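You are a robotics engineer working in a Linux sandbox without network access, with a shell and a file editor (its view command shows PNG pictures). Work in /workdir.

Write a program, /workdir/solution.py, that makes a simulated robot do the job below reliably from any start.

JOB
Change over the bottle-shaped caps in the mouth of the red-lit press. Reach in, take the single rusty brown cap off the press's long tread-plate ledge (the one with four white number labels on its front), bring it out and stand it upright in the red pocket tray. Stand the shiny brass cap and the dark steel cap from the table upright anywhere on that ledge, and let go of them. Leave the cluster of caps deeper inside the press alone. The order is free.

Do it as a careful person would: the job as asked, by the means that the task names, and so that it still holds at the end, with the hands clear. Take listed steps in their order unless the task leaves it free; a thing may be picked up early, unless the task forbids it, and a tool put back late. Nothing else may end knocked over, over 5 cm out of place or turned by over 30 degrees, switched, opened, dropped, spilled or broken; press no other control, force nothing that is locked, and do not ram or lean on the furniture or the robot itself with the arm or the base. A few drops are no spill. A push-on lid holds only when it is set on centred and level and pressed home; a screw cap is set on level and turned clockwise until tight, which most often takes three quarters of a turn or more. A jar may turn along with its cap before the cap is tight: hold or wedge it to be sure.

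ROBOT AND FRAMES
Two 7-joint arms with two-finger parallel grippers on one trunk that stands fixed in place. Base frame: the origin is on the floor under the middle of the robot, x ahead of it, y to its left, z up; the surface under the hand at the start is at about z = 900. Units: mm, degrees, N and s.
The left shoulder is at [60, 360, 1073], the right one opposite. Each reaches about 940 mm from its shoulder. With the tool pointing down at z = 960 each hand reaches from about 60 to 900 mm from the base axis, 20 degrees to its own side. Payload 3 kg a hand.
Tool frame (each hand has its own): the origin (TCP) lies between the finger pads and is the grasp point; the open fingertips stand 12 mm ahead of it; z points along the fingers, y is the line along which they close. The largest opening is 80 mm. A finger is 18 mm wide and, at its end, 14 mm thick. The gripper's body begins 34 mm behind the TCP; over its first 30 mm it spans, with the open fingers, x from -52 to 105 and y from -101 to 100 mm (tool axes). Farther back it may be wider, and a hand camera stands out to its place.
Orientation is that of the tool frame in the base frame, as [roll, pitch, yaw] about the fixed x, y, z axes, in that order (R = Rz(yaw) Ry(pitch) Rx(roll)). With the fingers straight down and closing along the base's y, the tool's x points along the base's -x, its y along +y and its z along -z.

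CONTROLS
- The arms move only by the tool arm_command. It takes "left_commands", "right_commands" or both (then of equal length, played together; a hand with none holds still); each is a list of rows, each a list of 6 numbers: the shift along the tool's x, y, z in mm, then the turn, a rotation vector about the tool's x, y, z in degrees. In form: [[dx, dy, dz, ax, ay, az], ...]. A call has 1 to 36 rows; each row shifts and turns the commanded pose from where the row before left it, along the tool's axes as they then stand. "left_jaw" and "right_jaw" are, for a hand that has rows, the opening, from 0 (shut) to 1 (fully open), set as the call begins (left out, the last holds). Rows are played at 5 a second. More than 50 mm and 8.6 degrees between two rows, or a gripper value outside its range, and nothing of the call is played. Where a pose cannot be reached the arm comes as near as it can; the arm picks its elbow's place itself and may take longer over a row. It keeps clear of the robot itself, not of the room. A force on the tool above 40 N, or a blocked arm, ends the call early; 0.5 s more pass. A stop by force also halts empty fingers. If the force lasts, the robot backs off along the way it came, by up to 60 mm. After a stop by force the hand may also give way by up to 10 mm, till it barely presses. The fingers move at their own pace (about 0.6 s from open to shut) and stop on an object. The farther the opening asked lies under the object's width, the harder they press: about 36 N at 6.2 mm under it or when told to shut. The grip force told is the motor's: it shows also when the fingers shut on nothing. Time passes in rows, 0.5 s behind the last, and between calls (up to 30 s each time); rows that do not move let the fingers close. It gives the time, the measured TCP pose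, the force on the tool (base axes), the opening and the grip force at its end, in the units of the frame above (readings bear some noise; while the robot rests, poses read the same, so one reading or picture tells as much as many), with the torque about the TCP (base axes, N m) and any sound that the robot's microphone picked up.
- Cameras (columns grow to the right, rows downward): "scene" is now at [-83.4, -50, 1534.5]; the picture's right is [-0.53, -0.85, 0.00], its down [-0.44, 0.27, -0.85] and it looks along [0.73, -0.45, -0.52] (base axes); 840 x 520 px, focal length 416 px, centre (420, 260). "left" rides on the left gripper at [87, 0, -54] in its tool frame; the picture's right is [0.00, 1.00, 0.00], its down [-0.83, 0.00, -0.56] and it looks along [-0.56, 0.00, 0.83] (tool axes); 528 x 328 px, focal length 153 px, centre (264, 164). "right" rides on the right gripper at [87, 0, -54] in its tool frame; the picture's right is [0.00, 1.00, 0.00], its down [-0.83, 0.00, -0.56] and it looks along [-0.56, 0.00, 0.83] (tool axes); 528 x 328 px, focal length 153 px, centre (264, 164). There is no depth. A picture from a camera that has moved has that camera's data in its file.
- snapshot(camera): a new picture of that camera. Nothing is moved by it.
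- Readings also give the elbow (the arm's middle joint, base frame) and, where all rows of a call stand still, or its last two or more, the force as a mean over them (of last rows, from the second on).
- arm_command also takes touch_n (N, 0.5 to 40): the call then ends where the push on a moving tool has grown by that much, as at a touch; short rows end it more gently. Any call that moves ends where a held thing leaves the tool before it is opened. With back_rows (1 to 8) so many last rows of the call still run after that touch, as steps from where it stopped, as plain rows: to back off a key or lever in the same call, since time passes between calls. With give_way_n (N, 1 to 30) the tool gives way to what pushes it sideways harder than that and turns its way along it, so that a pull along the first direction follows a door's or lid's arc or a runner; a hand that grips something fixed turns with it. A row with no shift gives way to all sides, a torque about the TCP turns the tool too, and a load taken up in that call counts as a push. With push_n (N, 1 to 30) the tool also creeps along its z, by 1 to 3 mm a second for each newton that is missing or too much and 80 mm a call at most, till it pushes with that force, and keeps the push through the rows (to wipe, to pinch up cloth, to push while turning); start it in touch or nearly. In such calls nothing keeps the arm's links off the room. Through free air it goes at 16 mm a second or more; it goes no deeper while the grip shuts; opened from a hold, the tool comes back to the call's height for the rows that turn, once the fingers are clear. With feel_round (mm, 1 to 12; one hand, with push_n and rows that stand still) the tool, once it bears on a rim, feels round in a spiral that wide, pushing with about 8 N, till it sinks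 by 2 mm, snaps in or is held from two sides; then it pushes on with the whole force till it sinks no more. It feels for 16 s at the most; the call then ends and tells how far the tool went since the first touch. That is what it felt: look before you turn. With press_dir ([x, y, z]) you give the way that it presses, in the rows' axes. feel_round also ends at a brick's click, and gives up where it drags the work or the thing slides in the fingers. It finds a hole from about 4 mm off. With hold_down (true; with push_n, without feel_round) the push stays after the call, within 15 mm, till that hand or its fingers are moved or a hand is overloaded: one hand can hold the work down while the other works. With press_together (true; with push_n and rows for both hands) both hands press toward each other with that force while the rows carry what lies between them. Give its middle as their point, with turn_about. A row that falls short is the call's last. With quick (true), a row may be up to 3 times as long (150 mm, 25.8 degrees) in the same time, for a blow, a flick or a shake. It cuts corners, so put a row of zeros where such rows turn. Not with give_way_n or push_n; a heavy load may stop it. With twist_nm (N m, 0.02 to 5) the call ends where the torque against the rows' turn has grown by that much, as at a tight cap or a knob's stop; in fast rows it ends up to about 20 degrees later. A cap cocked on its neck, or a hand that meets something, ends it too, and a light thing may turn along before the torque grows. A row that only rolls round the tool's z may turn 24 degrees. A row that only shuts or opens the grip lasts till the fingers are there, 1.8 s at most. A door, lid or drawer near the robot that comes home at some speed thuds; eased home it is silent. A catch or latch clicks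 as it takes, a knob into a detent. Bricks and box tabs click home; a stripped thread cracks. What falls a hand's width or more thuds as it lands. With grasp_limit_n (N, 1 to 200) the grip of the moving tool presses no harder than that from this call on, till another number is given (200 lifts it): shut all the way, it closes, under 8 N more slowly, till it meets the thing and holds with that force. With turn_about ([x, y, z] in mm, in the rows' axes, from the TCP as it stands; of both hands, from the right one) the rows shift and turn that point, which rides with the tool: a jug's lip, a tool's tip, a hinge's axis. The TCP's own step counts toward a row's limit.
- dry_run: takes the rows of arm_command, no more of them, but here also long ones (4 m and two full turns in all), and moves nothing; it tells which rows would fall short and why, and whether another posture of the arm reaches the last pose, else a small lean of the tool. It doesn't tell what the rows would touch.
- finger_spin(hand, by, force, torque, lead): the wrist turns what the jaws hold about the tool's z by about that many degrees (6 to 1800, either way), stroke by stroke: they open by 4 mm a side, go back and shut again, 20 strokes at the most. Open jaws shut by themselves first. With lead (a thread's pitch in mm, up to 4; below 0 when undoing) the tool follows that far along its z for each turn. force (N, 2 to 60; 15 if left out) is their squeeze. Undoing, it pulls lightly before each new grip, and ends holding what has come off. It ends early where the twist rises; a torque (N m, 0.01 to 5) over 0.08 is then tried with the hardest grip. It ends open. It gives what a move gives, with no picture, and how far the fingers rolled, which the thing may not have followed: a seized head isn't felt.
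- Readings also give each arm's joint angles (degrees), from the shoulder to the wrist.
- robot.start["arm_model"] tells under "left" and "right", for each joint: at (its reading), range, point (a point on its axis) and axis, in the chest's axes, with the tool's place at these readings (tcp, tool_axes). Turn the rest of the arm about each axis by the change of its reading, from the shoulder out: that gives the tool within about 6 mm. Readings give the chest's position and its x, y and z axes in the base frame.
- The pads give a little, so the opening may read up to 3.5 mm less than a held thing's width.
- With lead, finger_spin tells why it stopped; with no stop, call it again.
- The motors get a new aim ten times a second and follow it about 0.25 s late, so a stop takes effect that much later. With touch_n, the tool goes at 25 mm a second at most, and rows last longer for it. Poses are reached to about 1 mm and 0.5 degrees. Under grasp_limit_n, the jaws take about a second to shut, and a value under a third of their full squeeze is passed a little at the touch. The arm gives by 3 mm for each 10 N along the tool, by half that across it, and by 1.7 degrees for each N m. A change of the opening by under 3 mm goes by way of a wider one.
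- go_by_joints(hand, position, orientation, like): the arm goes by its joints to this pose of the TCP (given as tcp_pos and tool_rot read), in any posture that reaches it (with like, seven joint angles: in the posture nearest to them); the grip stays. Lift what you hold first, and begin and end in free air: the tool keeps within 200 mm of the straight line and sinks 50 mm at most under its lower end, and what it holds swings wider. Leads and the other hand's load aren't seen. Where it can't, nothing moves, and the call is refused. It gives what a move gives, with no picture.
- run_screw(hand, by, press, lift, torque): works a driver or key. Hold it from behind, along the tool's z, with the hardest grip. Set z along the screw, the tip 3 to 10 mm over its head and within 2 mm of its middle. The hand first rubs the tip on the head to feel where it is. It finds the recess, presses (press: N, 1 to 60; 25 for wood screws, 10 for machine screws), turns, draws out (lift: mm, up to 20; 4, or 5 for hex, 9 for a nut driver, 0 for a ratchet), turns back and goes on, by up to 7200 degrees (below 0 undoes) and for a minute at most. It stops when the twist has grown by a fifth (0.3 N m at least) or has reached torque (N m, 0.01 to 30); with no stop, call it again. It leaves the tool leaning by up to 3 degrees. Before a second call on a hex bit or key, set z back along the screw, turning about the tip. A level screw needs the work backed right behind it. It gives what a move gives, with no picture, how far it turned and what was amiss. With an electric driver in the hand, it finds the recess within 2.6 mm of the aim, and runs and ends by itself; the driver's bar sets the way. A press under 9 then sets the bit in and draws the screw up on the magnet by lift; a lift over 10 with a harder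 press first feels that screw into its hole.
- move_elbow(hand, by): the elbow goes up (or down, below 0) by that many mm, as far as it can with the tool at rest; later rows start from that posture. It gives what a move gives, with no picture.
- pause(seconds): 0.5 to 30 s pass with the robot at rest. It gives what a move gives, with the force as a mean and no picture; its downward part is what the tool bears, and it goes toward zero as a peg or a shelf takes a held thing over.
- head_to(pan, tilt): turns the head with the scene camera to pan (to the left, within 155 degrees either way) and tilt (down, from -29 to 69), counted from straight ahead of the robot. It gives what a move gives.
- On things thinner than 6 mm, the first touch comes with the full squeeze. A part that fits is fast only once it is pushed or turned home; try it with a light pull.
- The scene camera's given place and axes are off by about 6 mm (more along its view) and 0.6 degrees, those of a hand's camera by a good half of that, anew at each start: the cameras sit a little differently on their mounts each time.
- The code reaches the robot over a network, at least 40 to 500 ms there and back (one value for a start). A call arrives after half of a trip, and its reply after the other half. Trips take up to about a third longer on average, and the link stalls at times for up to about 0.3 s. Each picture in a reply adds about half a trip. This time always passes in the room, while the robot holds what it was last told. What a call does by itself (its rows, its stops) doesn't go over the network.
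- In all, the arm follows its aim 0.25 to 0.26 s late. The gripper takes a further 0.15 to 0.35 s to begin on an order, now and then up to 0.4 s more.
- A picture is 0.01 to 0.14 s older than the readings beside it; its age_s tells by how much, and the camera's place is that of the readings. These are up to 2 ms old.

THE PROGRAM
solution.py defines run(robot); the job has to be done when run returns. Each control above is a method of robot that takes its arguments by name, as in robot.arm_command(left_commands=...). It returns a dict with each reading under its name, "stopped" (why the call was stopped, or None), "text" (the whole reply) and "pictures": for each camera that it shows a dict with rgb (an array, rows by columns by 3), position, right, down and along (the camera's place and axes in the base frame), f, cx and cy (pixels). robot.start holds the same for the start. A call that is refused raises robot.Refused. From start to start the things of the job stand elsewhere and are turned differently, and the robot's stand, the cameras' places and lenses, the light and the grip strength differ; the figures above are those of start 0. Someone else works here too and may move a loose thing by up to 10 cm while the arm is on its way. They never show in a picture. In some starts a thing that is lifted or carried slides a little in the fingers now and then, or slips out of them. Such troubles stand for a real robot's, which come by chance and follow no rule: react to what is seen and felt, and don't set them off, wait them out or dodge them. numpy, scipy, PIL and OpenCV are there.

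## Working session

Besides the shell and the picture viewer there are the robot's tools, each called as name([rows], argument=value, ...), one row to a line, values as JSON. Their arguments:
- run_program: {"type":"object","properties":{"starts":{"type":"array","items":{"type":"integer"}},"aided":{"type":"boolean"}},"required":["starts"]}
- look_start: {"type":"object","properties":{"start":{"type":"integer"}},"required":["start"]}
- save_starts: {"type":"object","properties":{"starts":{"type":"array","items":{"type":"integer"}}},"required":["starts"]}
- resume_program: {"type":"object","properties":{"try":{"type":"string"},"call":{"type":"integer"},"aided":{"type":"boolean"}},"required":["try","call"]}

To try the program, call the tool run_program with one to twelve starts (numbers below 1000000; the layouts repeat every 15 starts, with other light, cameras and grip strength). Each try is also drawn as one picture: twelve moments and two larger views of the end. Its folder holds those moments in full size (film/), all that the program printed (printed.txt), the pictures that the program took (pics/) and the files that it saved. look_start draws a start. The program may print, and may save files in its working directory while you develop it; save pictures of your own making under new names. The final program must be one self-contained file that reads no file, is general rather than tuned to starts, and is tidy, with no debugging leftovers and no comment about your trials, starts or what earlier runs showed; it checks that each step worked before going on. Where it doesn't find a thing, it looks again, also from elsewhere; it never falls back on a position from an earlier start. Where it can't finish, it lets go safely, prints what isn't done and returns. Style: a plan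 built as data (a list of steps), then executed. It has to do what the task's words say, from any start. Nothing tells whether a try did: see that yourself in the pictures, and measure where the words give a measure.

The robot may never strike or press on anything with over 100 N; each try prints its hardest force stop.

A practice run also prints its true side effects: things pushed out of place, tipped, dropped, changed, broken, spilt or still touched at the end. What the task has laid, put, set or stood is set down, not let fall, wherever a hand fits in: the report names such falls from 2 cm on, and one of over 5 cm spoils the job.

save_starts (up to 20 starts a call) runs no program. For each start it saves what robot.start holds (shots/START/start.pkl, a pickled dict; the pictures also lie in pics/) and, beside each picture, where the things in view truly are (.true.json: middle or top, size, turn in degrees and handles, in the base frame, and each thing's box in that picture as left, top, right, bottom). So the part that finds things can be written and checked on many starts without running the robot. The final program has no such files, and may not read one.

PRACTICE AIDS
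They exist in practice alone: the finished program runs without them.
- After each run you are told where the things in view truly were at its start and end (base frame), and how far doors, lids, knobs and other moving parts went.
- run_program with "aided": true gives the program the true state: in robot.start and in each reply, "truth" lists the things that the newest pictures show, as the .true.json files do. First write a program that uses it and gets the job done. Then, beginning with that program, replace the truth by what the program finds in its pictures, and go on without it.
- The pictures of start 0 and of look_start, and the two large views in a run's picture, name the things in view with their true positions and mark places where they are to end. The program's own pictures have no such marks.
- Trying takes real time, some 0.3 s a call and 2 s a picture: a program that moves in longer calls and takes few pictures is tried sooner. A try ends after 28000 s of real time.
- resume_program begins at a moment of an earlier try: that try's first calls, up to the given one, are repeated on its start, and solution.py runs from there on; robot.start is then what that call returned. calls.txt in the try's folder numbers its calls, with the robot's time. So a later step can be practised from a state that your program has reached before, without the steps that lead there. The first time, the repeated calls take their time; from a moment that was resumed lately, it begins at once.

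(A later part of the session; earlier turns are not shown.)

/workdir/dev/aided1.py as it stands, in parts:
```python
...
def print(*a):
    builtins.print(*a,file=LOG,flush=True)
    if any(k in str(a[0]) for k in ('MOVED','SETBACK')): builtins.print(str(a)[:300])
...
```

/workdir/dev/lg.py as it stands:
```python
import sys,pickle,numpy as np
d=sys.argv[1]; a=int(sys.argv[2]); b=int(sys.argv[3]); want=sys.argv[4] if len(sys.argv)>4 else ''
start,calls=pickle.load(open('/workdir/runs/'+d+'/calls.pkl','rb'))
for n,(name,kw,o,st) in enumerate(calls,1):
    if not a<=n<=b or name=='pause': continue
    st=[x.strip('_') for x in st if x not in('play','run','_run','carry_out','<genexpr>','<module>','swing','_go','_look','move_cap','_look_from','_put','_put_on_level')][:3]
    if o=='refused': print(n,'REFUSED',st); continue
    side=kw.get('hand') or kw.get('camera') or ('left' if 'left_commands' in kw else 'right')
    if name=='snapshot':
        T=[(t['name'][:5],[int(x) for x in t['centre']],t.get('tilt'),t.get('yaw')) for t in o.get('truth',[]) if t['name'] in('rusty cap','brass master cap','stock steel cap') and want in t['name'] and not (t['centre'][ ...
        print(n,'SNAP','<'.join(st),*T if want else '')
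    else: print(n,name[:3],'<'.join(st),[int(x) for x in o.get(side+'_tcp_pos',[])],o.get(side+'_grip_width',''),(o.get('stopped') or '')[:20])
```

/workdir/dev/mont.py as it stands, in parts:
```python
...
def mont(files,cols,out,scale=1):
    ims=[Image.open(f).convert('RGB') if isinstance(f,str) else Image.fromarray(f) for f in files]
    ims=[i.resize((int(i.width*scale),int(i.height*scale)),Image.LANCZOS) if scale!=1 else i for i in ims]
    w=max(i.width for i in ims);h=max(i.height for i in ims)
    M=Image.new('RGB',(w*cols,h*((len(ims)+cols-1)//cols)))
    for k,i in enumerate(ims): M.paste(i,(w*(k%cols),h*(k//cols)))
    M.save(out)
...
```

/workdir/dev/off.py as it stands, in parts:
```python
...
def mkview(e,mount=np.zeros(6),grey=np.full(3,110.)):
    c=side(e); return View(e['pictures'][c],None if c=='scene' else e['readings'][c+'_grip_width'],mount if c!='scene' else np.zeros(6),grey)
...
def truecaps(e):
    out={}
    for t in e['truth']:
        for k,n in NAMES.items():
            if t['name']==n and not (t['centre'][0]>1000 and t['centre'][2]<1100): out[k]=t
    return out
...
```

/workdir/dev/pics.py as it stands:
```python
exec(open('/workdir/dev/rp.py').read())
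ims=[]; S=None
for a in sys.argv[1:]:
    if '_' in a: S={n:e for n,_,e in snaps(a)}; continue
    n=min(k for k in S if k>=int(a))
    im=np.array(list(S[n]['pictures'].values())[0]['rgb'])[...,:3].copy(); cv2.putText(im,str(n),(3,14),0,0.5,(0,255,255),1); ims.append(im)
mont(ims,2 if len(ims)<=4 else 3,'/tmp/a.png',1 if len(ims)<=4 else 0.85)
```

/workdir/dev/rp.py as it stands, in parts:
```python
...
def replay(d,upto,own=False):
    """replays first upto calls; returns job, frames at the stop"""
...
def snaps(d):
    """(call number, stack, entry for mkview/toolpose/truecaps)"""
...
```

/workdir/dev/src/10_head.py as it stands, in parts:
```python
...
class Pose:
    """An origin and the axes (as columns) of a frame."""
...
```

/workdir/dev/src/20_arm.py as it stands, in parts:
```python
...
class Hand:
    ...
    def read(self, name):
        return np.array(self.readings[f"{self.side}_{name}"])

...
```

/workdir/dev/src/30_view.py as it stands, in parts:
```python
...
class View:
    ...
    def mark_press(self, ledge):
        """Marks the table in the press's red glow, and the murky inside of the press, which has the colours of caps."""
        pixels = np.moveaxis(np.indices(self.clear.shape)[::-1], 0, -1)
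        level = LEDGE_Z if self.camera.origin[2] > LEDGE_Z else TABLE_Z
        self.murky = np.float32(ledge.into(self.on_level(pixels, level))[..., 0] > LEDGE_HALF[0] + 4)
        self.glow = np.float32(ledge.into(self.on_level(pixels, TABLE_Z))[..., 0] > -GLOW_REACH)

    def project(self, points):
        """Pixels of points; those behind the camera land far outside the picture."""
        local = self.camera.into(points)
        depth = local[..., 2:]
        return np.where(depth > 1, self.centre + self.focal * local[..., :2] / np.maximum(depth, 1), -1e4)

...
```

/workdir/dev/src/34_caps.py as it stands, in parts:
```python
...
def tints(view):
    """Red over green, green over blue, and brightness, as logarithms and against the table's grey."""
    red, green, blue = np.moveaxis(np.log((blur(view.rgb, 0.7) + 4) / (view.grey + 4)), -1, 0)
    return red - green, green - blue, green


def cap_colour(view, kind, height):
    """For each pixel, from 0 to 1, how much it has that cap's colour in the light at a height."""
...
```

run_program(starts=[10,7,9,19,22,24,29,36,101,102,103,105], aided=true)

```text
start 10: the program ran to its end; ended at 182 s after 115 calls; force stops 0; side effects: none; picture: runs/011_start10/film.png
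truly, at the start (base frame, mm): rusty cap middle [835.0, -330.0, 1205.0], turned -90.0 degrees; pocket tray middle [279.0, -330.0, 915.0], turned -90.0 degrees; brass master cap middle [267.0, -120.0, 939.0], turned -131.0 degrees; tread plate ledge top [855.0, 0.0, 1166.0], turned -90.0 degrees; stock steel cap middle [311.0, 36.0, 939.0], turned 28.0 degrees
truly, at the end (base frame, mm): rusty cap middle [310.0, -393.0, 945.0], turned 90.0 degrees; pocket tray middle [279.0, -330.0, 915.0], turned -90.0 degrees; brass master cap middle [831.0, -199.0, 1205.0], turned 9.0 degrees; tread plate ledge top [855.0, 0.0, 1166.0], turned -90.0 degrees; stock steel cap middle [834.0, -349.0, 1205.0], turned -112.0 degrees; right start button middle [485.0, -255.0, 962.0], slid to -0.0 (shut 0.0, open 4.0); pocket tray middle [477.0, -460.0, 915.0], turned -93.0 degrees; scouring sponge middle [459.0, -110.0, 916.0]
truly, parts that move: gauge plunger slides from 0 (shut) to 32 (open) mm: -0 at the start, -0 to -0 on the way, -0 at the end; right start button slides from 0 (shut) to 4 (open) mm: -0 at the start, -0 to -0 on the way, -0 at the end; parts scale tare button slides from 0 (shut) to 2 (open) mm: -0 at the start, -0 to -0 on the way, -0 at the end; right pin carriage slides from 0 (shut) to 485 (open) mm: 215 at the start, 215 to 215 on the way, 215 at the end; left start button slides from 0 (shut) to 4 (open) mm: -0 at the start, -0 to -0 on the way, -0 at the end
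All three caps stand in their places.
cpu 22 clock 182.0

start 7: the program ran to its end; ended at 621 s after 302 calls; force stops 0; side effects: none; picture: runs/011_start7/film.png
truly, at the start (base frame, mm): rusty cap middle [872.0, -483.0, 1205.0], turned -59.0 degrees; pocket tray middle [289.0, -480.0, 915.0], turned -90.0 degrees; brass master cap middle [290.0, -297.0, 939.0], turned 167.0 degrees; tread plate ledge top [855.0, -150.0, 1166.0], turned -90.0 degrees; stock steel cap middle [321.0, 18.0, 939.0], turned 143.0 degrees; left start button middle [485.0, 105.0, 962.0], slid to -0.0 (shut 0.0, open 4.0)
truly, at the end (base frame, mm): rusty cap middle [320.0, -543.0, 945.0], turned -14.0 degrees; pocket tray middle [289.0, -480.0, 915.0], turned -90.0 degrees; brass master cap middle [836.0, -199.0, 1205.0], turned -67.0 degrees; tread plate ledge top [855.0, -150.0, 1166.0], turned -90.0 degrees; stock steel cap middle [834.0, -350.0, 1205.0], turned -172.0 degrees; right start button middle [485.0, -405.0, 962.0], slid to -0.0 (shut 0.0, open 4.0); scouring sponge middle [469.0, -260.0, 916.0]; pocket tray middle [487.0, -610.0, 915.0], turned -93.0 degrees
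truly, parts that move: left start button slides from 0 (shut) to 4 (open) mm: -0 at the start, -0 to -0 on the way, -0 at the end; right start button slides from 0 (shut) to 4 (open) mm: -0 at the start, -0 to -0 on the way, -0 at the end; gauge plunger slides from 0 (shut) to 32 (open) mm: -0 at the start, -0 to -0 on the way, -0 at the end; parts scale tare button slides from 0 (shut) to 2 (open) mm: -0 at the start, -0 to -0 on the way, -0 at the end; right pin carriage slides from 0 (shut) to 485 (open) mm: 215 at the start, 215 to 215 on the way, 215 at the end; right press ram slides from 0 (shut) to 92 (open) mm: 0.1 at the start, 0.1 to 0.1 on the way, 0.1 at the end; left pin carriage slides from 0 (shut) to 485 (open) mm: 0 at the start, 0 to 0 on the way, 0 at the end; inner right press ram slides from 0 (shut) to 92 (open) mm: 0.1 at the start, 0.1 to 0.1 on the way, 0.1 at the end
stand the rusty cap in the tray: the fingers are empty
stand the rusty cap in the tray: the cap is not where it was
stand the rusty cap in the tray: the fingers are empty
stand the rusty cap in the tray: the fingers are empty
stand the steel cap on the ledge: the fingers are empty
stand the steel cap on the ledge: the fingers are empty
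stand the steel cap on the ledge: it is nowhere to be seen
stand the steel cap on the ledge: the fingers are empty
All three caps stand in their places.
cpu 425 clock 621.0

start 9: the program ran to its end; ended at 179 s after 105 calls; force stops 0; side effects: none; picture: runs/011_start9/film.png
truly, at the start (base frame, mm): rusty cap middle [868.0, -413.0, 1205.0], turned 13.0 degrees; pocket tray middle [338.0, -424.0, 915.0], turned 65.0 degrees; brass master cap middle [342.0, -233.0, 939.0], turned -124.0 degrees; tread plate ledge top [855.0, -100.0, 1166.0], turned -90.0 degrees; stock steel cap middle [360.0, -116.0, 939.0], turned -139.0 degrees; right start button middle [485.0, -355.0, 962.0], slid to -0.0 (shut 0.0, open 4.0); left start button middle [485.0, 155.0, 962.0], slid to -0.0 (shut 0.0, open 4.0)
truly, at the end (base frame, mm): rusty cap middle [340.0, -494.0, 945.0], turned -171.0 degrees; pocket tray middle [338.0, -424.0, 915.0], turned 65.0 degrees; brass master cap middle [833.0, -198.0, 1205.0], turned 12.0 degrees; tread plate ledge top [855.0, -100.0, 1166.0], turned -90.0 degrees; stock steel cap middle [833.0, -346.0, 1205.0], turned 37.0 degrees; right start button middle [485.0, -355.0, 962.0], slid to -0.0 (shut 0.0, open 4.0); scouring sponge middle [531.0, -210.0, 916.0]; pocket tray middle [549.0, -560.0, 915.0], turned -93.0 degrees
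truly, parts that move: right start button slides from 0 (shut) to 4 (open) mm: -0 at the start, -0 to -0 on the way, -0 at the end; left start button slides from 0 (shut) to 4 (open) mm: -0 at the start, -0 to -0 on the way, -0 at the end; parts scale tare button slides from 0 (shut) to 2 (open) mm: -0 at the start, -0 to -0 on the way, -0 at the end; right pin carriage slides from 0 (shut) to 485 (open) mm: 215 at the start, 215 to 215 on the way, 215 at the end; right press ram slides from 0 (shut) to 92 (open) mm: 0.1 at the start, 0.1 to 0.1 on the way, 0.1 at the end; inner right press ram slides from 0 (shut) to 92 (open) mm: 0.1 at the start, 0.1 to 0.1 on the way, 0.1 at the end
All three caps stand in their places.
cpu 21 clock 179.1

start 19: the program ran to its end; ended at 192 s after 105 calls; force stops 0; side effects: none; picture: runs/011_start19/film.png
truly, at the start (base frame, mm): rusty cap middle [895.0, -418.0, 1205.0], turned -116.0 degrees; pocket tray middle [287.0, -430.0, 915.0], turned -90.0 degrees; brass master cap middle [283.0, -273.0, 939.0], turned -45.0 degrees; tread plate ledge top [855.0, -100.0, 1166.0], turned -90.0 degrees; stock steel cap middle [320.0, -11.0, 939.0], turned -152.0 degrees; right start button middle [485.0, -355.0, 962.0], slid to -0.0 (shut 0.0, open 4.0)
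truly, at the end (base frame, mm): rusty cap middle [316.0, -493.0, 945.0], turned 58.0 degrees; pocket tray middle [287.0, -430.0, 915.0], turned -90.0 degrees; brass master cap middle [833.0, -201.0, 1205.0], turned 55.0 degrees; tread plate ledge top [855.0, -100.0, 1166.0], turned -90.0 degrees; stock steel cap middle [835.0, -350.0, 1205.0], turned 58.0 degrees; right start button middle [485.0, -355.0, 962.0], slid to -0.0 (shut 0.0, open 4.0); scouring sponge middle [467.0, -210.0, 916.0]; pocket tray middle [485.0, -560.0, 915.0], turned -93.0 degrees
truly, parts that move: right start button slides from 0 (shut) to 4 (open) mm: -0 at the start, -0 to -0 on the way, -0 at the end; parts scale tare button slides from 0 (shut) to 2 (open) mm: -0 at the start, -0 to -0 on the way, -0 at the end; right pin carriage slides from 0 (shut) to 485 (open) mm: 215 at the start, 215 to 215 on the way, 215 at the end; right press ram slides from 0 (shut) to 92 (open) mm: 0.1 at the start, 0.1 to 0.1 on the way, 0.1 at the end; inner right press ram slides from 0 (shut) to 92 (open) mm: 0.1 at the start, 0.1 to 0.1 on the way, 0.1 at the end; left start button slides from 0 (shut) to 4 (open) mm: -0 at the start, -0 to -0 on the way, -0 at the end
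All three caps stand in their places.
cpu 22 clock 191.8

start 22: the program ran to its end; ended at 180 s after 107 calls; force stops 0; side effects: none; picture: runs/011_start22/film.png
truly, at the start (base frame, mm): rusty cap middle [872.0, -483.0, 1205.0], turned -59.0 degrees; pocket tray middle [289.0, -480.0, 915.0], turned -90.0 degrees; brass master cap middle [290.0, -297.0, 939.0], turned 167.0 degrees; tread plate ledge top [855.0, -150.0, 1166.0], turned -90.0 degrees; stock steel cap middle [321.0, 18.0, 939.0], turned 143.0 degrees
truly, at the end (base frame, mm): rusty cap middle [320.0, -542.0, 945.0], turned 101.0 degrees; pocket tray middle [289.0, -480.0, 915.0], turned -90.0 degrees; brass master cap middle [836.0, -202.0, 1205.0], turned -63.0 degrees; tread plate ledge top [855.0, -150.0, 1166.0], turned -90.0 degrees; stock steel cap middle [835.0, -350.0, 1205.0], turned 3.0 degrees; right start button middle [485.0, -405.0, 962.0], slid to -0.0 (shut 0.0, open 4.0); scouring sponge middle [469.0, -260.0, 916.0]; pocket tray middle [487.0, -610.0, 915.0], turned -93.0 degrees
truly, parts that move: right start button slides from 0 (shut) to 4 (open) mm: -0 at the start, -0 to -0 on the way, -0 at the end; gauge plunger slides from 0 (shut) to 32 (open) mm: -0 at the start, -0 to -0 on the way, -0 at the end; parts scale tare button slides from 0 (shut) to 2 (open) mm: -0 at the start, -0 to -0 on the way, -0 at the end; right pin carriage slides from 0 (shut) to 485 (open) mm: 215 at the start, 215 to 215 on the way, 215 at the end; right press ram slides from 0 (shut) to 92 (open) mm: 0.1 at the start, 0.1 to 0.1 on the way, 0.1 at the end; left start button slides from 0 (shut) to 4 (open) mm: -0 at the start, -0 to -0 on the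 way, -0 at the end; inner right press ram slides from 0 (shut) to 92 (open) mm: 0.1 at the start, 0.1 to 0.1 on the way, 0.1 at the end
All three caps stand in their places.
cpu 22 clock 179.8

start 24: the program ran to its end; ended at 219 s after 129 calls; force stops 0; side effects: none; picture: runs/011_start24/film.png
truly, at the start (base frame, mm): rusty cap middle [868.0, -413.0, 1205.0], turned 13.0 degrees; pocket tray middle [338.0, -424.0, 915.0], turned 65.0 degrees; brass master cap middle [342.0, -233.0, 939.0], turned -124.0 degrees; tread plate ledge top [855.0, -100.0, 1166.0], turned -90.0 degrees; stock steel cap middle [360.0, -116.0, 939.0], turned -139.0 degrees; right start button middle [485.0, -355.0, 962.0], slid to -0.0 (shut 0.0, open 4.0)
truly, at the end (base frame, mm): rusty cap middle [339.0, -496.0, 945.0], turned 150.0 degrees; pocket tray middle [338.0, -424.0, 915.0], turned 65.0 degrees; brass master cap middle [832.0, -200.0, 1205.0], turned 68.0 degrees; tread plate ledge top [855.0, -100.0, 1166.0], turned -90.0 degrees; stock steel cap middle [830.0, -353.0, 1205.0], turned 40.0 degrees; right start button middle [485.0, -355.0, 962.0], slid to -0.0 (shut 0.0, open 4.0); scouring sponge middle [531.0, -210.0, 916.0]; pocket tray middle [549.0, -560.0, 915.0], turned -93.0 degrees
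truly, parts that move: right start button slides from 0 (shut) to 4 (open) mm: -0 at the start, -0 to -0 on the way, -0 at the end; parts scale tare button slides from 0 (shut) to 2 (open) mm: -0 at the start, -0 to -0 on the way, -0 at the end; right pin carriage slides from 0 (shut) to 485 (open) mm: 215 at the start, 215 to 215 on the way, 215 at the end; right press ram slides from 0 (shut) to 92 (open) mm: 0.1 at the start, 0.1 to 0.1 on the way, 0.1 at the end; left start button slides from 0 (shut) to 4 (open) mm: -0 at the start, -0 to -0 on the way, -0 at the end; inner right press ram slides from 0 (shut) to 92 (open) mm: 0.1 at the start, 0.1 to 0.1 on the way, 0.1 at the end
stand the brass cap on the ledge: the fingers are empty
All three caps stand in their places.
cpu 28 clock 218.8

start 29: the program ran to its end; ended at 370 s after 206 calls; force stops 0; side effects: none; picture: runs/011_start29/film.png
truly, at the start (base frame, mm): rusty cap middle [875.0, -361.0, 1205.0], turned 91.0 degrees; pocket tray middle [369.0, -380.0, 915.0], turned -90.0 degrees; brass master cap middle [368.0, -216.0, 939.0], turned -4.0 degrees; tread plate ledge top [855.0, -50.0, 1166.0], turned -90.0 degrees; stock steel cap middle [385.0, -87.0, 939.0], turned 51.0 degrees; right start button middle [485.0, -305.0, 962.0], slid to -0.0 (shut 0.0, open 4.0)
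truly, at the end (base frame, mm): rusty cap middle [400.0, -441.0, 945.0], turned -92.0 degrees; pocket tray middle [369.0, -380.0, 915.0], turned -90.0 degrees; brass master cap middle [834.0, -198.0, 1205.0], turned 100.0 degrees; tread plate ledge top [855.0, -50.0, 1166.0], turned -90.0 degrees; stock steel cap middle [832.0, -351.0, 1205.0], turned -62.0 degrees; right start button middle [485.0, -305.0, 962.0], slid to -0.0 (shut 0.0, open 4.0); pocket tray middle [567.0, -510.0, 915.0], turned -93.0 degrees; scouring sponge middle [552.0, -164.0, 916.0]
truly, parts that move: right start button slides from 0 (shut) to 4 (open) mm: -0 at the start, -0 to -0 on the way, -0 at the end; parts scale tare button slides from 0 (shut) to 2 (open) mm: -0 at the start, -0 to -0 on the way, -0 at the end; right pin carriage slides from 0 (shut) to 485 (open) mm: 215 at the start, 215 to 215 on the way, 215 at the end; right press ram slides from 0 (shut) to 92 (open) mm: 0.1 at the start, 0.1 to 0.1 on the way, 0.1 at the end; left start button slides from 0 (shut) to 4 (open) mm: -0 at the start, -0 to -0 on the way, -0 at the end; left pin carriage slides from 0 (shut) to 485 (open) mm: 0 at the start, 0 to 0 on the way, 0 at the end; inner right press ram slides from 0 (shut) to 92 (open) mm: 0.1 at the start, 0.1 to 0.1 on the way, 0.1 at the end
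stand the steel cap on the ledge: the fingers are empty
stand the steel cap on the ledge: the fingers are empty
stand the steel cap on the ledge: the fingers are empty
All three caps stand in their places.
cpu 47 clock 369.9

start 36: the program ran to its end; ended at 774 s after 366 calls; force stops 0; side effects: cap stock tipped; picture: runs/011_start36/film.png
truly, at the start (base frame, mm): rusty cap middle [905.0, 313.0, 1205.0], turned -112.0 degrees; pocket tray middle [316.0, 320.0, 915.0], turned -90.0 degrees; brass master cap middle [298.0, 488.0, 939.0], turned 33.0 degrees; tread plate ledge top [905.0, 650.0, 1166.0], turned -90.0 degrees; stock steel cap middle [339.0, 584.0, 939.0], turned -177.0 degrees; gauge plunger middle [295.0, -90.0, 1152.0], slid to -0.0 (shut 0.0, open 32.0); right start button middle [535.0, 395.0, 962.0], slid to -0.0 (shut 0.0, open 4.0)
truly, at the end (base frame, mm): rusty cap middle [348.0, 258.0, 945.0], turned 57.0 degrees; pocket tray middle [316.0, 320.0, 915.0], turned -90.0 degrees; brass master cap middle [881.0, 375.0, 1205.0], turned 144.0 degrees; tread plate ledge top [905.0, 650.0, 1166.0], turned -90.0 degrees; stock steel cap middle [640.0, 1059.0, 918.0], turned 1.0 degrees; right start button middle [535.0, 395.0, 962.0], slid to -0.0 (shut 0.0, open 4.0); scouring sponge middle [490.0, 539.0, 916.0]; pocket tray middle [514.0, 190.0, 915.0], turned -93.0 degrees
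truly, parts that move: gauge plunger slides from 0 (shut) to 32 (open) mm: -0 at the start, -0 to -0 on the way, -0 at the end; right start button slides from 0 (shut) to 4 (open) mm: -0 at the start, -0 to -0 on the way, -0 at the end; parts scale tare button slides from 0 (shut) to 2 (open) mm: -0 at the start, -0 to -0 on the way, -0 at the end; right pin carriage slides from 0 (shut) to 485 (open) mm: 215 at the start, 215 to 215 on the way, 215 at the end; right press ram slides from 0 (shut) to 92 (open) mm: 0.1 at the start, 0.1 to 0.1 on the way, 0.1 at the end; left start button slides from 0 (shut) to 4 (open) mm: -0 at the start, -0 to -0 on the way, -0 at the end; ring lift switch turns from 0 (shut) to 60 (open) degrees: 0 at the start, 0 to 0 on the way, 0 at the end; count button slides from 0 (shut) to 4 (open) mm: -0 at the start, -0 to -0 on the way, -0 at the end
stand the steel cap on the ledge: the fingers are empty
stand the steel cap on the ledge: the cap did not come to rest where it should
stand the steel cap on the ledge: the cap did not come to rest where it should
stand the steel cap on the ledge: the cap is not where it was
stand the steel cap on the ledge: the fingers are empty
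stand the steel cap on the ledge: the cap is not where it was
stand the steel cap on the ledge: the fingers are empty
stand the steel cap on the ledge: the arm finds no way there
check the steel cap: the arm finds no way there
check the steel cap: the arm finds no way there
check the steel cap: the arm finds no way there
check the rusty cap: the cap is not where it was
check the steel cap: the arm finds no way there
check the steel cap: the arm finds no way there
check the steel cap: the arm finds no way there
Not done: the steel cap is not known to stand on the ledge
cpu 96 clock 774.0

start 101: the program ran to its end; ended at 205 s after 115 calls; force stops 0; side effects: none; picture: runs/011_start101/film.png
truly, at the start (base frame, mm): rusty cap middle [912.0, -269.0, 1205.0], turned 46.0 degrees; pocket tray middle [282.0, -280.0, 915.0], turned -90.0 degrees; brass master cap middle [278.0, -72.0, 939.0], turned -82.0 degrees; tread plate ledge top [905.0, 50.0, 1166.0], turned -90.0 degrees; stock steel cap middle [302.0, 102.0, 939.0], turned 37.0 degrees
truly, at the end (base frame, mm): rusty cap middle [364.0, -280.0, 945.0], turned -104.0 degrees; pocket tray middle [332.0, -217.0, 915.0], turned -89.0 degrees; brass master cap middle [885.0, -199.0, 1205.0], turned -2.0 degrees; tread plate ledge top [905.0, 50.0, 1166.0], turned -90.0 degrees; stock steel cap middle [886.0, -349.0, 1205.0], turned -111.0 degrees; right start button middle [535.0, -205.0, 962.0], slid to -0.0 (shut 0.0, open 4.0); pocket tray middle [480.0, -410.0, 915.0], turned -93.0 degrees; gauge plunger middle [295.0, -690.0, 1152.0], slid to -0.0 (shut 0.0, open 32.0); scouring sponge middle [462.0, -60.0, 916.0]
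truly, parts that move: gauge plunger slides from 0 (shut) to 32 (open) mm: -0 at the start, -0 to -0 on the way, -0 at the end; right start button slides from 0 (shut) to 4 (open) mm: -0 at the start, -0 to -0 on the way, -0 at the end; parts scale tare button slides from 0 (shut) to 2 (open) mm: -0 at the start, -0 to -0 on the way, -0 at the end; right pin carriage slides from 0 (shut) to 485 (open) mm: 215 at the start, 215 to 215 on the way, 215 at the end; left start button slides from 0 (shut) to 4 (open) mm: -0 at the start, -0 to -0 on the way, -0 at the end
All three caps stand in their places.
cpu 23 clock 204.7

start 102: the program ran to its end; ended at 176 s after 106 calls; force stops 0; side effects: none; picture: runs/011_start102/film.png
truly, at the start (base frame, mm): rusty cap middle [879.0, -421.0, 1205.0], turned -102.0 degrees; pocket tray middle [377.0, -430.0, 915.0], turned -90.0 degrees; brass master cap middle [347.0, -255.0, 939.0], turned -112.0 degrees; tread plate ledge top [855.0, -100.0, 1166.0], turned -90.0 degrees; stock steel cap middle [406.0, -75.0, 939.0], turned 64.0 degrees; left start button middle [485.0, 155.0, 962.0], slid to -0.0 (shut 0.0, open 4.0); right start button middle [485.0, -355.0, 962.0], slid to -0.0 (shut 0.0, open 4.0)
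truly, at the end (base frame, mm): rusty cap middle [408.0, -493.0, 945.0], turned 73.0 degrees; pocket tray middle [377.0, -430.0, 915.0], turned -90.0 degrees; brass master cap middle [833.0, -199.0, 1205.0], turned 8.0 degrees; tread plate ledge top [855.0, -100.0, 1166.0], turned -90.0 degrees; stock steel cap middle [833.0, -349.0, 1205.0], turned -108.0 degrees; right start button middle [485.0, -355.0, 962.0], slid to -0.0 (shut 0.0, open 4.0); scouring sponge middle [557.0, -210.0, 916.0]; pocket tray middle [575.0, -560.0, 915.0], turned -93.0 degrees
truly, parts that move: left start button slides from 0 (shut) to 4 (open) mm: -0 at the start, -0 to -0 on the way, -0 at the end; right start button slides from 0 (shut) to 4 (open) mm: -0 at the start, -0 to -0 on the way, -0 at the end; gauge plunger slides from 0 (shut) to 32 (open) mm: -0 at the start, -0 to -0 on the way, -0 at the end; parts scale tare button slides from 0 (shut) to 2 (open) mm: -0 at the start, -0 to -0 on the way, -0 at the end; right pin carriage slides from 0 (shut) to 485 (open) mm: 215 at the start, 215 to 215 on the way, 215 at the end; right press ram slides from 0 (shut) to 92 (open) mm: 0.1 at the start, 0.1 to 0.1 on the way, 0.1 at the end; inner right press ram slides from 0 (shut) to 92 (open) mm: 0.1 at the start, 0.1 to 0.1 on the way, 0.1 at the end
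All three caps stand in their places.
cpu 21 clock 176.2

start 103: the program ran to its end; ended at 187 s after 113 calls; force stops 0; side effects: none; picture: runs/011_start103/film.png
truly, at the start (base frame, mm): rusty cap middle [867.0, -273.0, 1205.0], turned -105.0 degrees; pocket tray middle [325.0, -280.0, 915.0], turned -90.0 degrees; brass master cap middle [289.0, -107.0, 939.0], turned 159.0 degrees; tread plate ledge top [905.0, 50.0, 1166.0], turned -90.0 degrees; stock steel cap middle [335.0, 203.0, 939.0], turned -154.0 degrees; right start button middle [535.0, -205.0, 962.0], slid to -0.0 (shut 0.0, open 4.0); left start button middle [535.0, 305.0, 962.0], slid to -0.0 (shut 0.0, open 4.0)
truly, at the end (base frame, mm): rusty cap middle [357.0, -344.0, 945.0], turned 103.0 degrees; pocket tray middle [325.0, -280.0, 915.0], turned -90.0 degrees; brass master cap middle [881.0, -199.0, 1205.0], turned -80.0 degrees; tread plate ledge top [905.0, 50.0, 1166.0], turned -90.0 degrees; stock steel cap middle [882.0, -351.0, 1205.0], turned 86.0 degrees; right start button middle [535.0, -205.0, 962.0], slid to -0.0 (shut 0.0, open 4.0); pocket tray middle [523.0, -410.0, 915.0], turned -93.0 degrees; gauge plunger middle [295.0, -690.0, 1152.0], slid to -0.0 (shut 0.0, open 32.0); scouring sponge middle [505.0, -60.0, 916.0]
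truly, parts that move: right start button slides from 0 (shut) to 4 (open) mm: -0 at the start, -0 to -0 on the way, -0 at the end; left start button slides from 0 (shut) to 4 (open) mm: -0 at the start, -0 to -0 on the way, -0 at the end; parts scale tare button slides from 0 (shut) to 2 (open) mm: -0 at the start, -0 to -0 on the way, -0 at the end; right pin carriage slides from 0 (shut) to 485 (open) mm: 215 at the start, 215 to 215 on the way, 215 at the end; right press ram slides from 0 (shut) to 92 (open) mm: 0.1 at the start, 0.1 to 0.1 on the way, 0.1 at the end; gauge plunger slides from 0 (shut) to 32 (open) mm: -0 at the start, -0 to -0 on the way, -0 at the end
All three caps stand in their places.
cpu 22 clock 186.8

start 105: the program ran to its end; ended at 204 s after 113 calls; force stops 0; side effects: none; picture: runs/011_start105/film.png
truly, at the start (base frame, mm): rusty cap middle [953.0, -471.0, 1205.0], turned -89.0 degrees; pocket tray middle [415.0, -480.0, 915.0], turned -90.0 degrees; brass master cap middle [376.0, -324.0, 939.0], turned 42.0 degrees; tread plate ledge top [905.0, -150.0, 1166.0], turned -90.0 degrees; stock steel cap middle [418.0, -185.0, 939.0], turned 136.0 degrees
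truly, at the end (base frame, mm): rusty cap middle [355.0, -561.0, 945.0], turned 76.0 degrees; pocket tray middle [321.0, -499.0, 915.0], turned -91.0 degrees; brass master cap middle [883.0, -199.0, 1205.0], turned 162.0 degrees; tread plate ledge top [905.0, -150.0, 1166.0], turned -90.0 degrees; stock steel cap middle [882.0, -348.0, 1205.0], turned -84.0 degrees; right start button middle [535.0, -405.0, 962.0], slid to -0.0 (shut 0.0, open 4.0); scouring sponge middle [595.0, -260.0, 916.0]; pocket tray middle [613.0, -610.0, 915.0], turned -93.0 degrees
truly, parts that move: right start button slides from 0 (shut) to 4 (open) mm: -0 at the start, -0 to -0 on the way, -0 at the end; gauge plunger slides from 0 (shut) to 32 (open) mm: -0 at the start, -0 to -0 on the way, -0 at the end; parts scale tare button slides from 0 (shut) to 2 (open) mm: -0 at the start, -0 to -0 on the way, -0 at the end; right pin carriage slides from 0 (shut) to 485 (open) mm: 215 at the start, 215 to 215 on the way, 215 at the end; right press ram slides from 0 (shut) to 92 (open) mm: 0.1 at the start, 0.1 to 0.1 on the way, 0.1 at the end; inner right press ram slides from 0 (shut) to 92 (open) mm: 0.1 at the start, 0.1 to 0.1 on the way, 0.1 at the end; left start button slides from 0 (shut) to 4 (open) mm: -0 at the start, -0 to -0 on the way, -0 at the end
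All three caps stand in their places.
cpu 22 clock 204.0
```

```bash
cd /workdir/dev; python drops.py 011_start36 011_start7 011_start29 011_start24; python lg.py 011_start36 48 215 steel | cut -c1-130 | grep -v "^[0-9]* go_"
```

```text
011_start36
  33 rusty tilt 0 mid [-5.  0.  4.] tooltilt 45 w 35.9 -> released 32s z 952
  60 stock tilt 0 mid [-5. -0.  4.] tooltilt 45 w 36.4 -> [slid@66 [-330.  -59.  227.] tilt 90] LOST 12.1s go_ at ledge+ [-114. -280.  146.]
       landed at ledge+ [-233. -298.] z 918.0 tilt 90 yaw 20.0
  85 stock tilt 90 mid [-16.  -0.  11.] tooltilt 12 w 36.6 -> [slid@108 [31. 12. 50.] tilt 90] released 49s z 1222
  127 stock tilt 90 mid [ 4.  0. 10.] tooltilt 36 w 36.7 -> released 26s z 924
  157 stock tilt 90 mid [-7. -0. 11.] tooltilt 28 w 36.8 -> [slid@162 [-300. -194.  213.] tilt 90] LOST 10.0s go_ at ledge+ [-210. -194.  104.]
       landed at ledge+ [-373.  -17.] z 918.0 tilt 90 yaw -109.0
  185 stock tilt 90 mid [ 5. -0.  9.] tooltilt 16 w 36.7 -> [slid@196 [ 3.  1. 28.] tilt 90] released 24s z 1218
  216 stock tilt 90 mid [11.  0. 14.] tooltilt 32 w 36.7 -> [slid@223 [-267.   82.  179.] tilt 176] LOST 15.5s go_ at ledge+ [-322.   15.   -4.]
       landed at ledge+ [-265.  409.] z 918.0 tilt 90 yaw 1.0
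  249 brass tilt 0 mid [-4.  0.  5.] tooltilt 45 w 35.3 -> released 27s z 1211
011_start7
  27 rusty tilt 0 mid [-4.  0.  4.] tooltilt 45 w 35.5 -> [slid@28 [-50.   4.   5.] tilt 44] LOST 1.6s arm at ledge+ [  17. -332.   86.]
       landed at ledge+ [ -36. -323.] z 1189.0 tilt 81 yaw -93.0
  48 rusty tilt 81 mid [-3. -0.  2.] tooltilt 28 w 36.6 -> [slid@59 [-6.  4. 22.] tilt 90] released 23s z 943
  77 rusty tilt 90 mid [-6. -0.  8.] tooltilt 12 w 37.0 -> [slid@83 [-53.  33. 148.] tilt 90] LOST 12.0s go_ at ledge+ [-429.   53. -157.]
       landed at ledge+ [-567.   11.] z 918.0 tilt 90 yaw 53.0
  101 rusty tilt 90 mid [ 1.  1. 11.] tooltilt 52 w 36.8 -> [slid@110 [38. 10. 26.] tilt 0] LOST 15.5s arm at ledge+ [-556.    4. -174.]
       landed at ledge+ [-543.    2.] z 939.0 tilt 0 yaw 62.0
  131 rusty tilt 0 mid [-4.  0.  4.] tooltilt 46 w 36.6 -> released 25s z 951
  164 stock tilt 0 mid [-4. -0.  4.] tooltilt 45 w 35.6 -> [slid@169 [  17. -155.  375.] tilt 90] LOST 9.5s go_ at ledge+ [-326.  143.   73.]
       landed at ledge+ [-109.  277.] z 918.0 tilt 90 yaw -7.0
  188 stock tilt 90 mid [-20.   1.   2.] tooltilt 60 w 33.0 -> [slid@189 [-20.  -1.  10.] tilt 90] LOST 1.2s arm at ledge+ [-107.  285. -207.]
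       landed at ledge+ [-110.  276.] z 918.0 tilt 90 yaw -18.0
  216 stock tilt 90 mid [-1. -0.  9.] tooltilt 56 w 37.0 -> [slid@222 [-179. -181.  264.] tilt 148] LOST 11.7s go_ at ledge+ [-226.   26.  177.]
       landed at ledge+ [  -1. -127.] z 918.0 tilt 90 yaw 68.0
  254 stock tilt 90 mid [ 3.  0. 13.] tooltilt 48 w 36.7 -> released 23s z 1218
  277 brass tilt 0 mid [-4.  0.  5.] tooltilt 45 w 36.8 -> released 23s z 1211
011_start29
  29 rusty tilt 0 mid [-4.  0.  5.] tooltilt 45 w 36.8 -> [slid@35 [ 2. -0.  3.] tilt 0] released 30s z 952
  57 stock tilt 0 mid [-4.  0.  3.] tooltilt 45 w 36.9 -> [slid@59 [-154. -114.   35.] tilt 90] LOST 3.8s arm at ledge+ [-401.  -50. -109.]
       landed at ledge+ [-338. -177.] z 918.0 tilt 90 yaw 18.0
  77 stock tilt 90 mid [-3.  0.  9.] tooltilt 20 w 36.5 -> [slid@82 [ 19.   2. 131.] tilt 99] LOST 8.8s go_ at ledge+ [-525.   12. -114.]
       landed at ledge+ [-423.  -18.] z 918.0 tilt 90 yaw 70.0
  101 stock tilt 90 mid [ 1. -0. 13.] tooltilt 52 w 36.5 -> [slid@106 [-372.  270.  162.] tilt 90] LOST 9.4s go_ at ledge+ [-272.  -17.   84.]
       landed at ledge+ [-227.  342.] z 918.0 tilt 90 yaw -101.0
  128 stock tilt 90 mid [14. -0. 13.] tooltilt 30 w 36.7 -> released 21s z 924
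  155 stock tilt 90 mid [-9.  0.  8.] tooltilt 28 w 36.5 -> released 22s z 1218
  178 brass tilt 0 mid [-4. -0.  5.] tooltilt 45 w 36.5 -> released 22s z 1212
011_start24
  28 rusty tilt 0 mid [-4. -0.  5.] tooltilt 45 w 36.5 -> [slid@33 [2. 0. 4.] tilt 44] [slid@44 [-0.  0.  4.] tilt 0] released 29s z 956
  55 stock tilt 0 mid [-5.  0.  4.] tooltilt 45 w 35.9 -> released 26s z 1211
  79 brass tilt 0 mid [-6.  0.  3.] tooltilt 45 w 36.9 -> [slid@85 [-349.  -44.  176.] tilt 0] LOST 11.3s go_ at ledge+ [-100.  -98.  146.]
       landed at ledge+ [-234.  -48.] z 939.0 tilt 0 yaw -6.0
  104 brass tilt 0 mid [-4. -0.  3.] tooltilt 45 w 36.6 -> released 21s z 1210
48 SNAP put_in_tray ('stock', [339, 584, 939], 0, -177.0)
49 arm set_jaw<release<put_in_tray [348, 257, 951] 80.0 
50 arm glide<release<put_in_tray [417, 239, 1032] 80.0 
52 SNAP release<put_in_tray ('stock', [339, 584, 939], 0, -177.0)
55 SNAP pick ('stock', [339, 584, 939], 0, -177.0)
56 arm glide<close_on_standing<pick [336, 583, 944] 80.0 
58 SNAP close_on_standing<pick ('stock', [339, 584, 939], 0, -177.0)
59 arm glide<close_on_standing<pick [338, 584, 945] 80.0 
60 arm set_jaw<grip<close_on_standing [338, 584, 945] 36.4 
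61 arm glide<pick [338, 584, 987] 36.4 
62 arm glide<pick [409, 571, 1055] 36.4 
64 SNAP check_hold<pick ('stock', [410, 572, 1048], 0, -177.0)
67 arm set_jaw<recover [791, 371, 1311] 79.7 
70 SNAP search<locate ('stock', [672, 352, 918], 90, 20.0)
73 SNAP inspect<search<locate ('stock', [672, 352, 918], 90, 20.0)
77 SNAP inspect<search<locate ('stock', [672, 352, 918], 90, 20.0)
81 SNAP pick ('stock', [672, 352, 918], 90, 20.0)
82 arm set_jaw<close_on_lying<pick [659, 374, 1033] 53.8 
83 arm glide<close_on_lying<pick [660, 368, 970] 53.8 
84 arm creep<close_on_lying<pick [661, 365, 924] 53.8 
85 arm set_jaw<grip<close_on_lying [661, 365, 924] 36.6 
86 arm glide<pick [661, 365, 966] 36.6 
87 arm glide<pick [659, 372, 1062] 36.6 
89 SNAP check_hold<pick ('stock', [669, 357, 1055], 91, 30.0)
93 SNAP check_hold<hover<put_on_ledge ('stock', [800, 352, 1307], 144, -123.0)
94 arm glide<hover<put_on_ledge [867, 352, 1251] 36.6 
95 arm creep<touch_down<put_on_ledge [867, 352, 1234] 36.6 stopped in row 11 (l
96 arm glide<put_on_ledge [867, 352, 1250] 36.6 
99 SNAP check_hold<hover<put_on_ledge ('stock', [800, 352, 1306], 144, -123.0)
100 arm glide<hover<put_on_ledge [867, 352, 1252] 36.6 
101 arm creep<touch_down<put_on_ledge [867, 352, 1234] 36.6 stopped in row 12 (l
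102 arm glide<put_on_ledge [866, 352, 1252] 36.6 
105 SNAP check_hold<hover<put_on_ledge ('stock', [799, 352, 1307], 145, -125.0)
106 arm glide<hover<put_on_ledge [868, 352, 1250] 36.7 
107 arm creep<touch_down<put_on_ledge [867, 352, 1221] 36.7 stopped in row 17 (l
108 arm set_jaw<release<put_on_ledge [867, 352, 1222] 79.9 
109 arm glide<release<put_on_ledge [803, 352, 1309] 79.9 
111 SNAP release<put_on_ledge ('stock', [917, 340, 1184], 90, -97.0)
112 arm set_jaw<recover [803, 352, 1309] 79.9 
115 SNAP inspect<locate ('stock', [917, 340, 1184], 90, -97.0)
119 SNAP inspect<locate ('stock', [917, 340, 1184], 90, -97.0)
123 SNAP pick ('stock', [917, 340, 1184], 90, -97.0)
124 arm set_jaw<close_on_lying<pick [848, 349, 1281] 54.1 
125 arm glide<close_on_lying<pick [884, 344, 1227] 54.1 
126 arm creep<close_on_lying<pick [907, 340, 1189] 54.1 
127 arm set_jaw<grip<close_on_lying [907, 340, 1189] 36.7 
128 arm glide<pick [908, 341, 1231] 36.7 
129 arm glide<pick [848, 349, 1311] 36.7 
131 SNAP check_hold<pick ('stock', [858, 348, 1306], 89, -97.0)
135 SNAP check_hold<hover<put_on_table ('stock', [404, 650, 1039], 89, 91.0)
136 arm glide<hover<put_on_table [353, 650, 965] 36.7 
137 arm creep<touch_down<put_on_table [354, 650, 923] 36.7 stopped in row 23 (l
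138 arm set_jaw<release<put_on_table [354, 650, 923] 79.8 
139 arm glide<release<put_on_table [413, 649, 1014] 79.8 
141 SNAP release<put_on_table ('stock', [345, 650, 918], 90, 91.0)
144 SNAP inspect<locate ('stock', [345, 650, 918], 90, 91.0)
147 SNAP inspect<locate ('stock', [345, 650, 918], 90, 91.0)
153 SNAP pick ('stock', [345, 650, 918], 90, 91.0)
154 arm set_jaw<close_on_lying<pick [398, 651, 1022] 54.0 
155 arm glide<close_on_lying<pick [373, 650, 965] 54.0 
156 arm creep<close_on_lying<pick [355, 650, 924] 54.0 
157 arm set_jaw<grip<close_on_lying [356, 651, 924] 36.8 
158 arm glide<pick [355, 651, 966] 36.8 
159 arm glide<pick [399, 650, 1053] 36.8 
161 SNAP check_hold<pick ('stock', [388, 650, 1047], 90, 91.0)
163 arm set_jaw<recover [693, 458, 1269] 79.8 
166 SNAP search<locate ('stock', [532, 633, 918], 90, -109.0)
169 SNAP search<locate ('stock', [532, 633, 918], 90, -109.0)
174 SNAP inspect<search<locate ('stock', [532, 633, 918], 90, -109.0)
177 SNAP inspect<search<locate ('stock', [532, 633, 918], 90, -109.0)
181 SNAP pick ('stock', [532, 633, 918], 90, -109.0)
182 arm set_jaw<close_on_lying<pick [562, 622, 1032] 53.8 
183 arm glide<close_on_lying<pick [548, 626, 970] 53.8 
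184 arm creep<close_on_lying<pick [539, 629, 926] 53.8 
185 arm set_jaw<grip<close_on_lying [539, 629, 925] 36.7 
186 arm glide<pick [539, 630, 968] 36.7 
187 arm glide<pick [561, 622, 1061] 36.7 
189 SNAP check_hold<pick ('stock', [554, 625, 1054], 90, -109.0)
193 SNAP check_hold<hover<put_on_ledge ('stock', [819, 364, 1322], 34, -11.0)
194 arm glide<hover<put_on_ledge [880, 374, 1258] 36.8 
195 arm creep<touch_down<put_on_ledge [880, 373, 1219] 36.8 stopped in row 23 (l
196 arm set_jaw<release<put_on_ledge [881, 373, 1218] 80.1 
197 arm glide<release<put_on_ledge [817, 362, 1304] 80.1 
199 SNAP release<put_on_ledge ('stock', [898, 377, 1184], 90, -81.0)
200 arm set_jaw<recover [817, 362, 1304] 80.1 
204 SNAP inspect<locate ('stock', [898, 377, 1184], 90, -81.0)
208 SNAP inspect<locate ('stock', [898, 377, 1184], 90, -81.0)
212 SNAP pick ('stock', [898, 377, 1184], 90, -81.0)
213 arm set_jaw<close_on_lying<pick [828, 366, 1284] 54.2 
214 arm glide<close_on_lying<pick [858, 371, 1229] 54.2 
215 arm creep<close_on_lying<pick [881, 374, 1189] 54.2 
```

```bash
cd /workdir/dev; python pics.py 011_start36 73 77 89 93 174 177 189 193 161; cat > t17.py <<'E'
exec(open('/workdir/dev/rp.py').read())
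for upto in (78,178):
    job,fr=replay('011_start36',upto,own=True); c=job.cell.caps['steel']; print(upto,c.middle,c.axis,job.lens)
E
python t17.py | grep -v ^stand
```

```text
78 [663.32 366.5  923.75] [-0.48  0.81  0.35] {'mount': array([-0.73, -2.83, -4.56, -0.17, -0.15,  0.04]), 'grey': array([ 99.49, 101.55, 108.16], dtype=float32)}
178 [527.91 633.83 918.31] [ 0.79 -0.27  0.56] {'mount': array([-0.73, -2.83, -4.56, -0.17, -0.15,  0.04]), 'grey': array([ 99.49, 101.55, 108.16], dtype=float32)}
```

View /tmp/a.png

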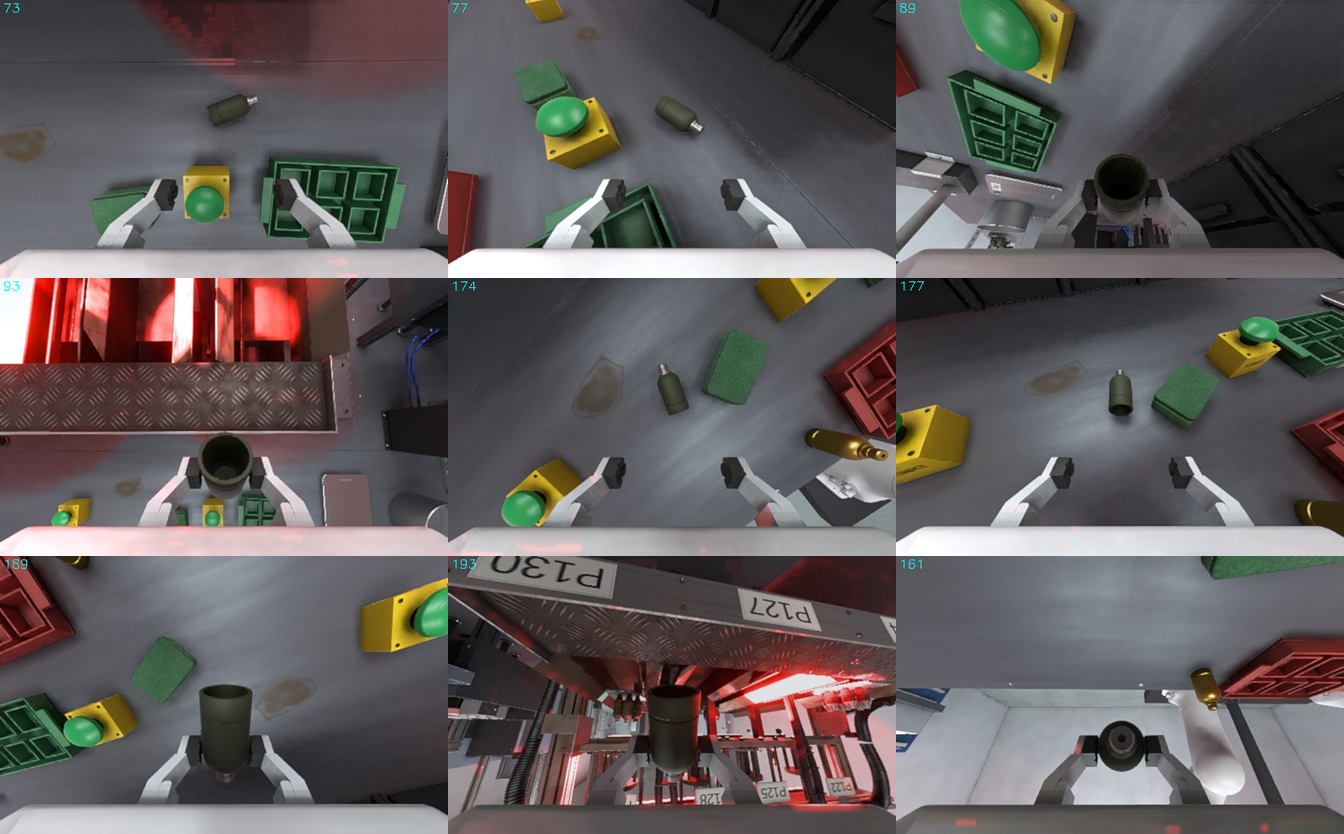

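```bash
cd /workdir/dev; cat > t17.py <<'E'
exec(open('/workdir/dev/rp.py').read())
job,fr=replay('011_start36',69,own=True)
S={n:e for n,_,e in snaps('011_start36')}
ledge=Pose(job.cell.ledge.origin,job.cell.ledge.axes)
ims=[]
for n in (73,77,174,177,89,189):
    e=S[n]; v=mkview(e,**job.lens); v.mark_press(ledge); p=np.array(truecaps(e)['steel']['centre'])
    x,y=v.project(p).astype(int); R=30 if n not in(89,189) else 70
    cr=lambda a: cv2.resize(a[y-R:y+R,x-R:x+R],(240,240),interpolation=cv2.INTER_NEAREST)
    r,ye,b=tints(v)
    ims+=[np.uint8(np.clip(cr(v.rgb)*1.8,0,255)),np.uint8(np.dstack([cr(cap_colour(v,'steel',900))*255]*3)),np.uint8(np.dstack([np.clip(cr(ye)*600+60,0,255)]*3))]
    print(n,[round(float(np.median(a[y-2:y+3,x-2:x+3])),2) for a in (r,ye,b)],v.rgb[y,x])
mont(ims,6,'/tmp/a.png',1)
E
python t17.py | grep -v ^stand
```

```text
73 [0.0, 0.27, -0.44] [62. 64. 50.]
77 [-0.03, 0.25, -0.09] [89. 94. 77.]
174 [-0.02, 0.25, -0.3] [71. 74. 61.]
177 [-0.03, 0.24, -0.1] [87. 92. 76.]
89 [0.01, 0.23, -3.08] [1. 1. 0.]
189 [0.0, 0.27, -0.77] [44. 45. 36.]
```

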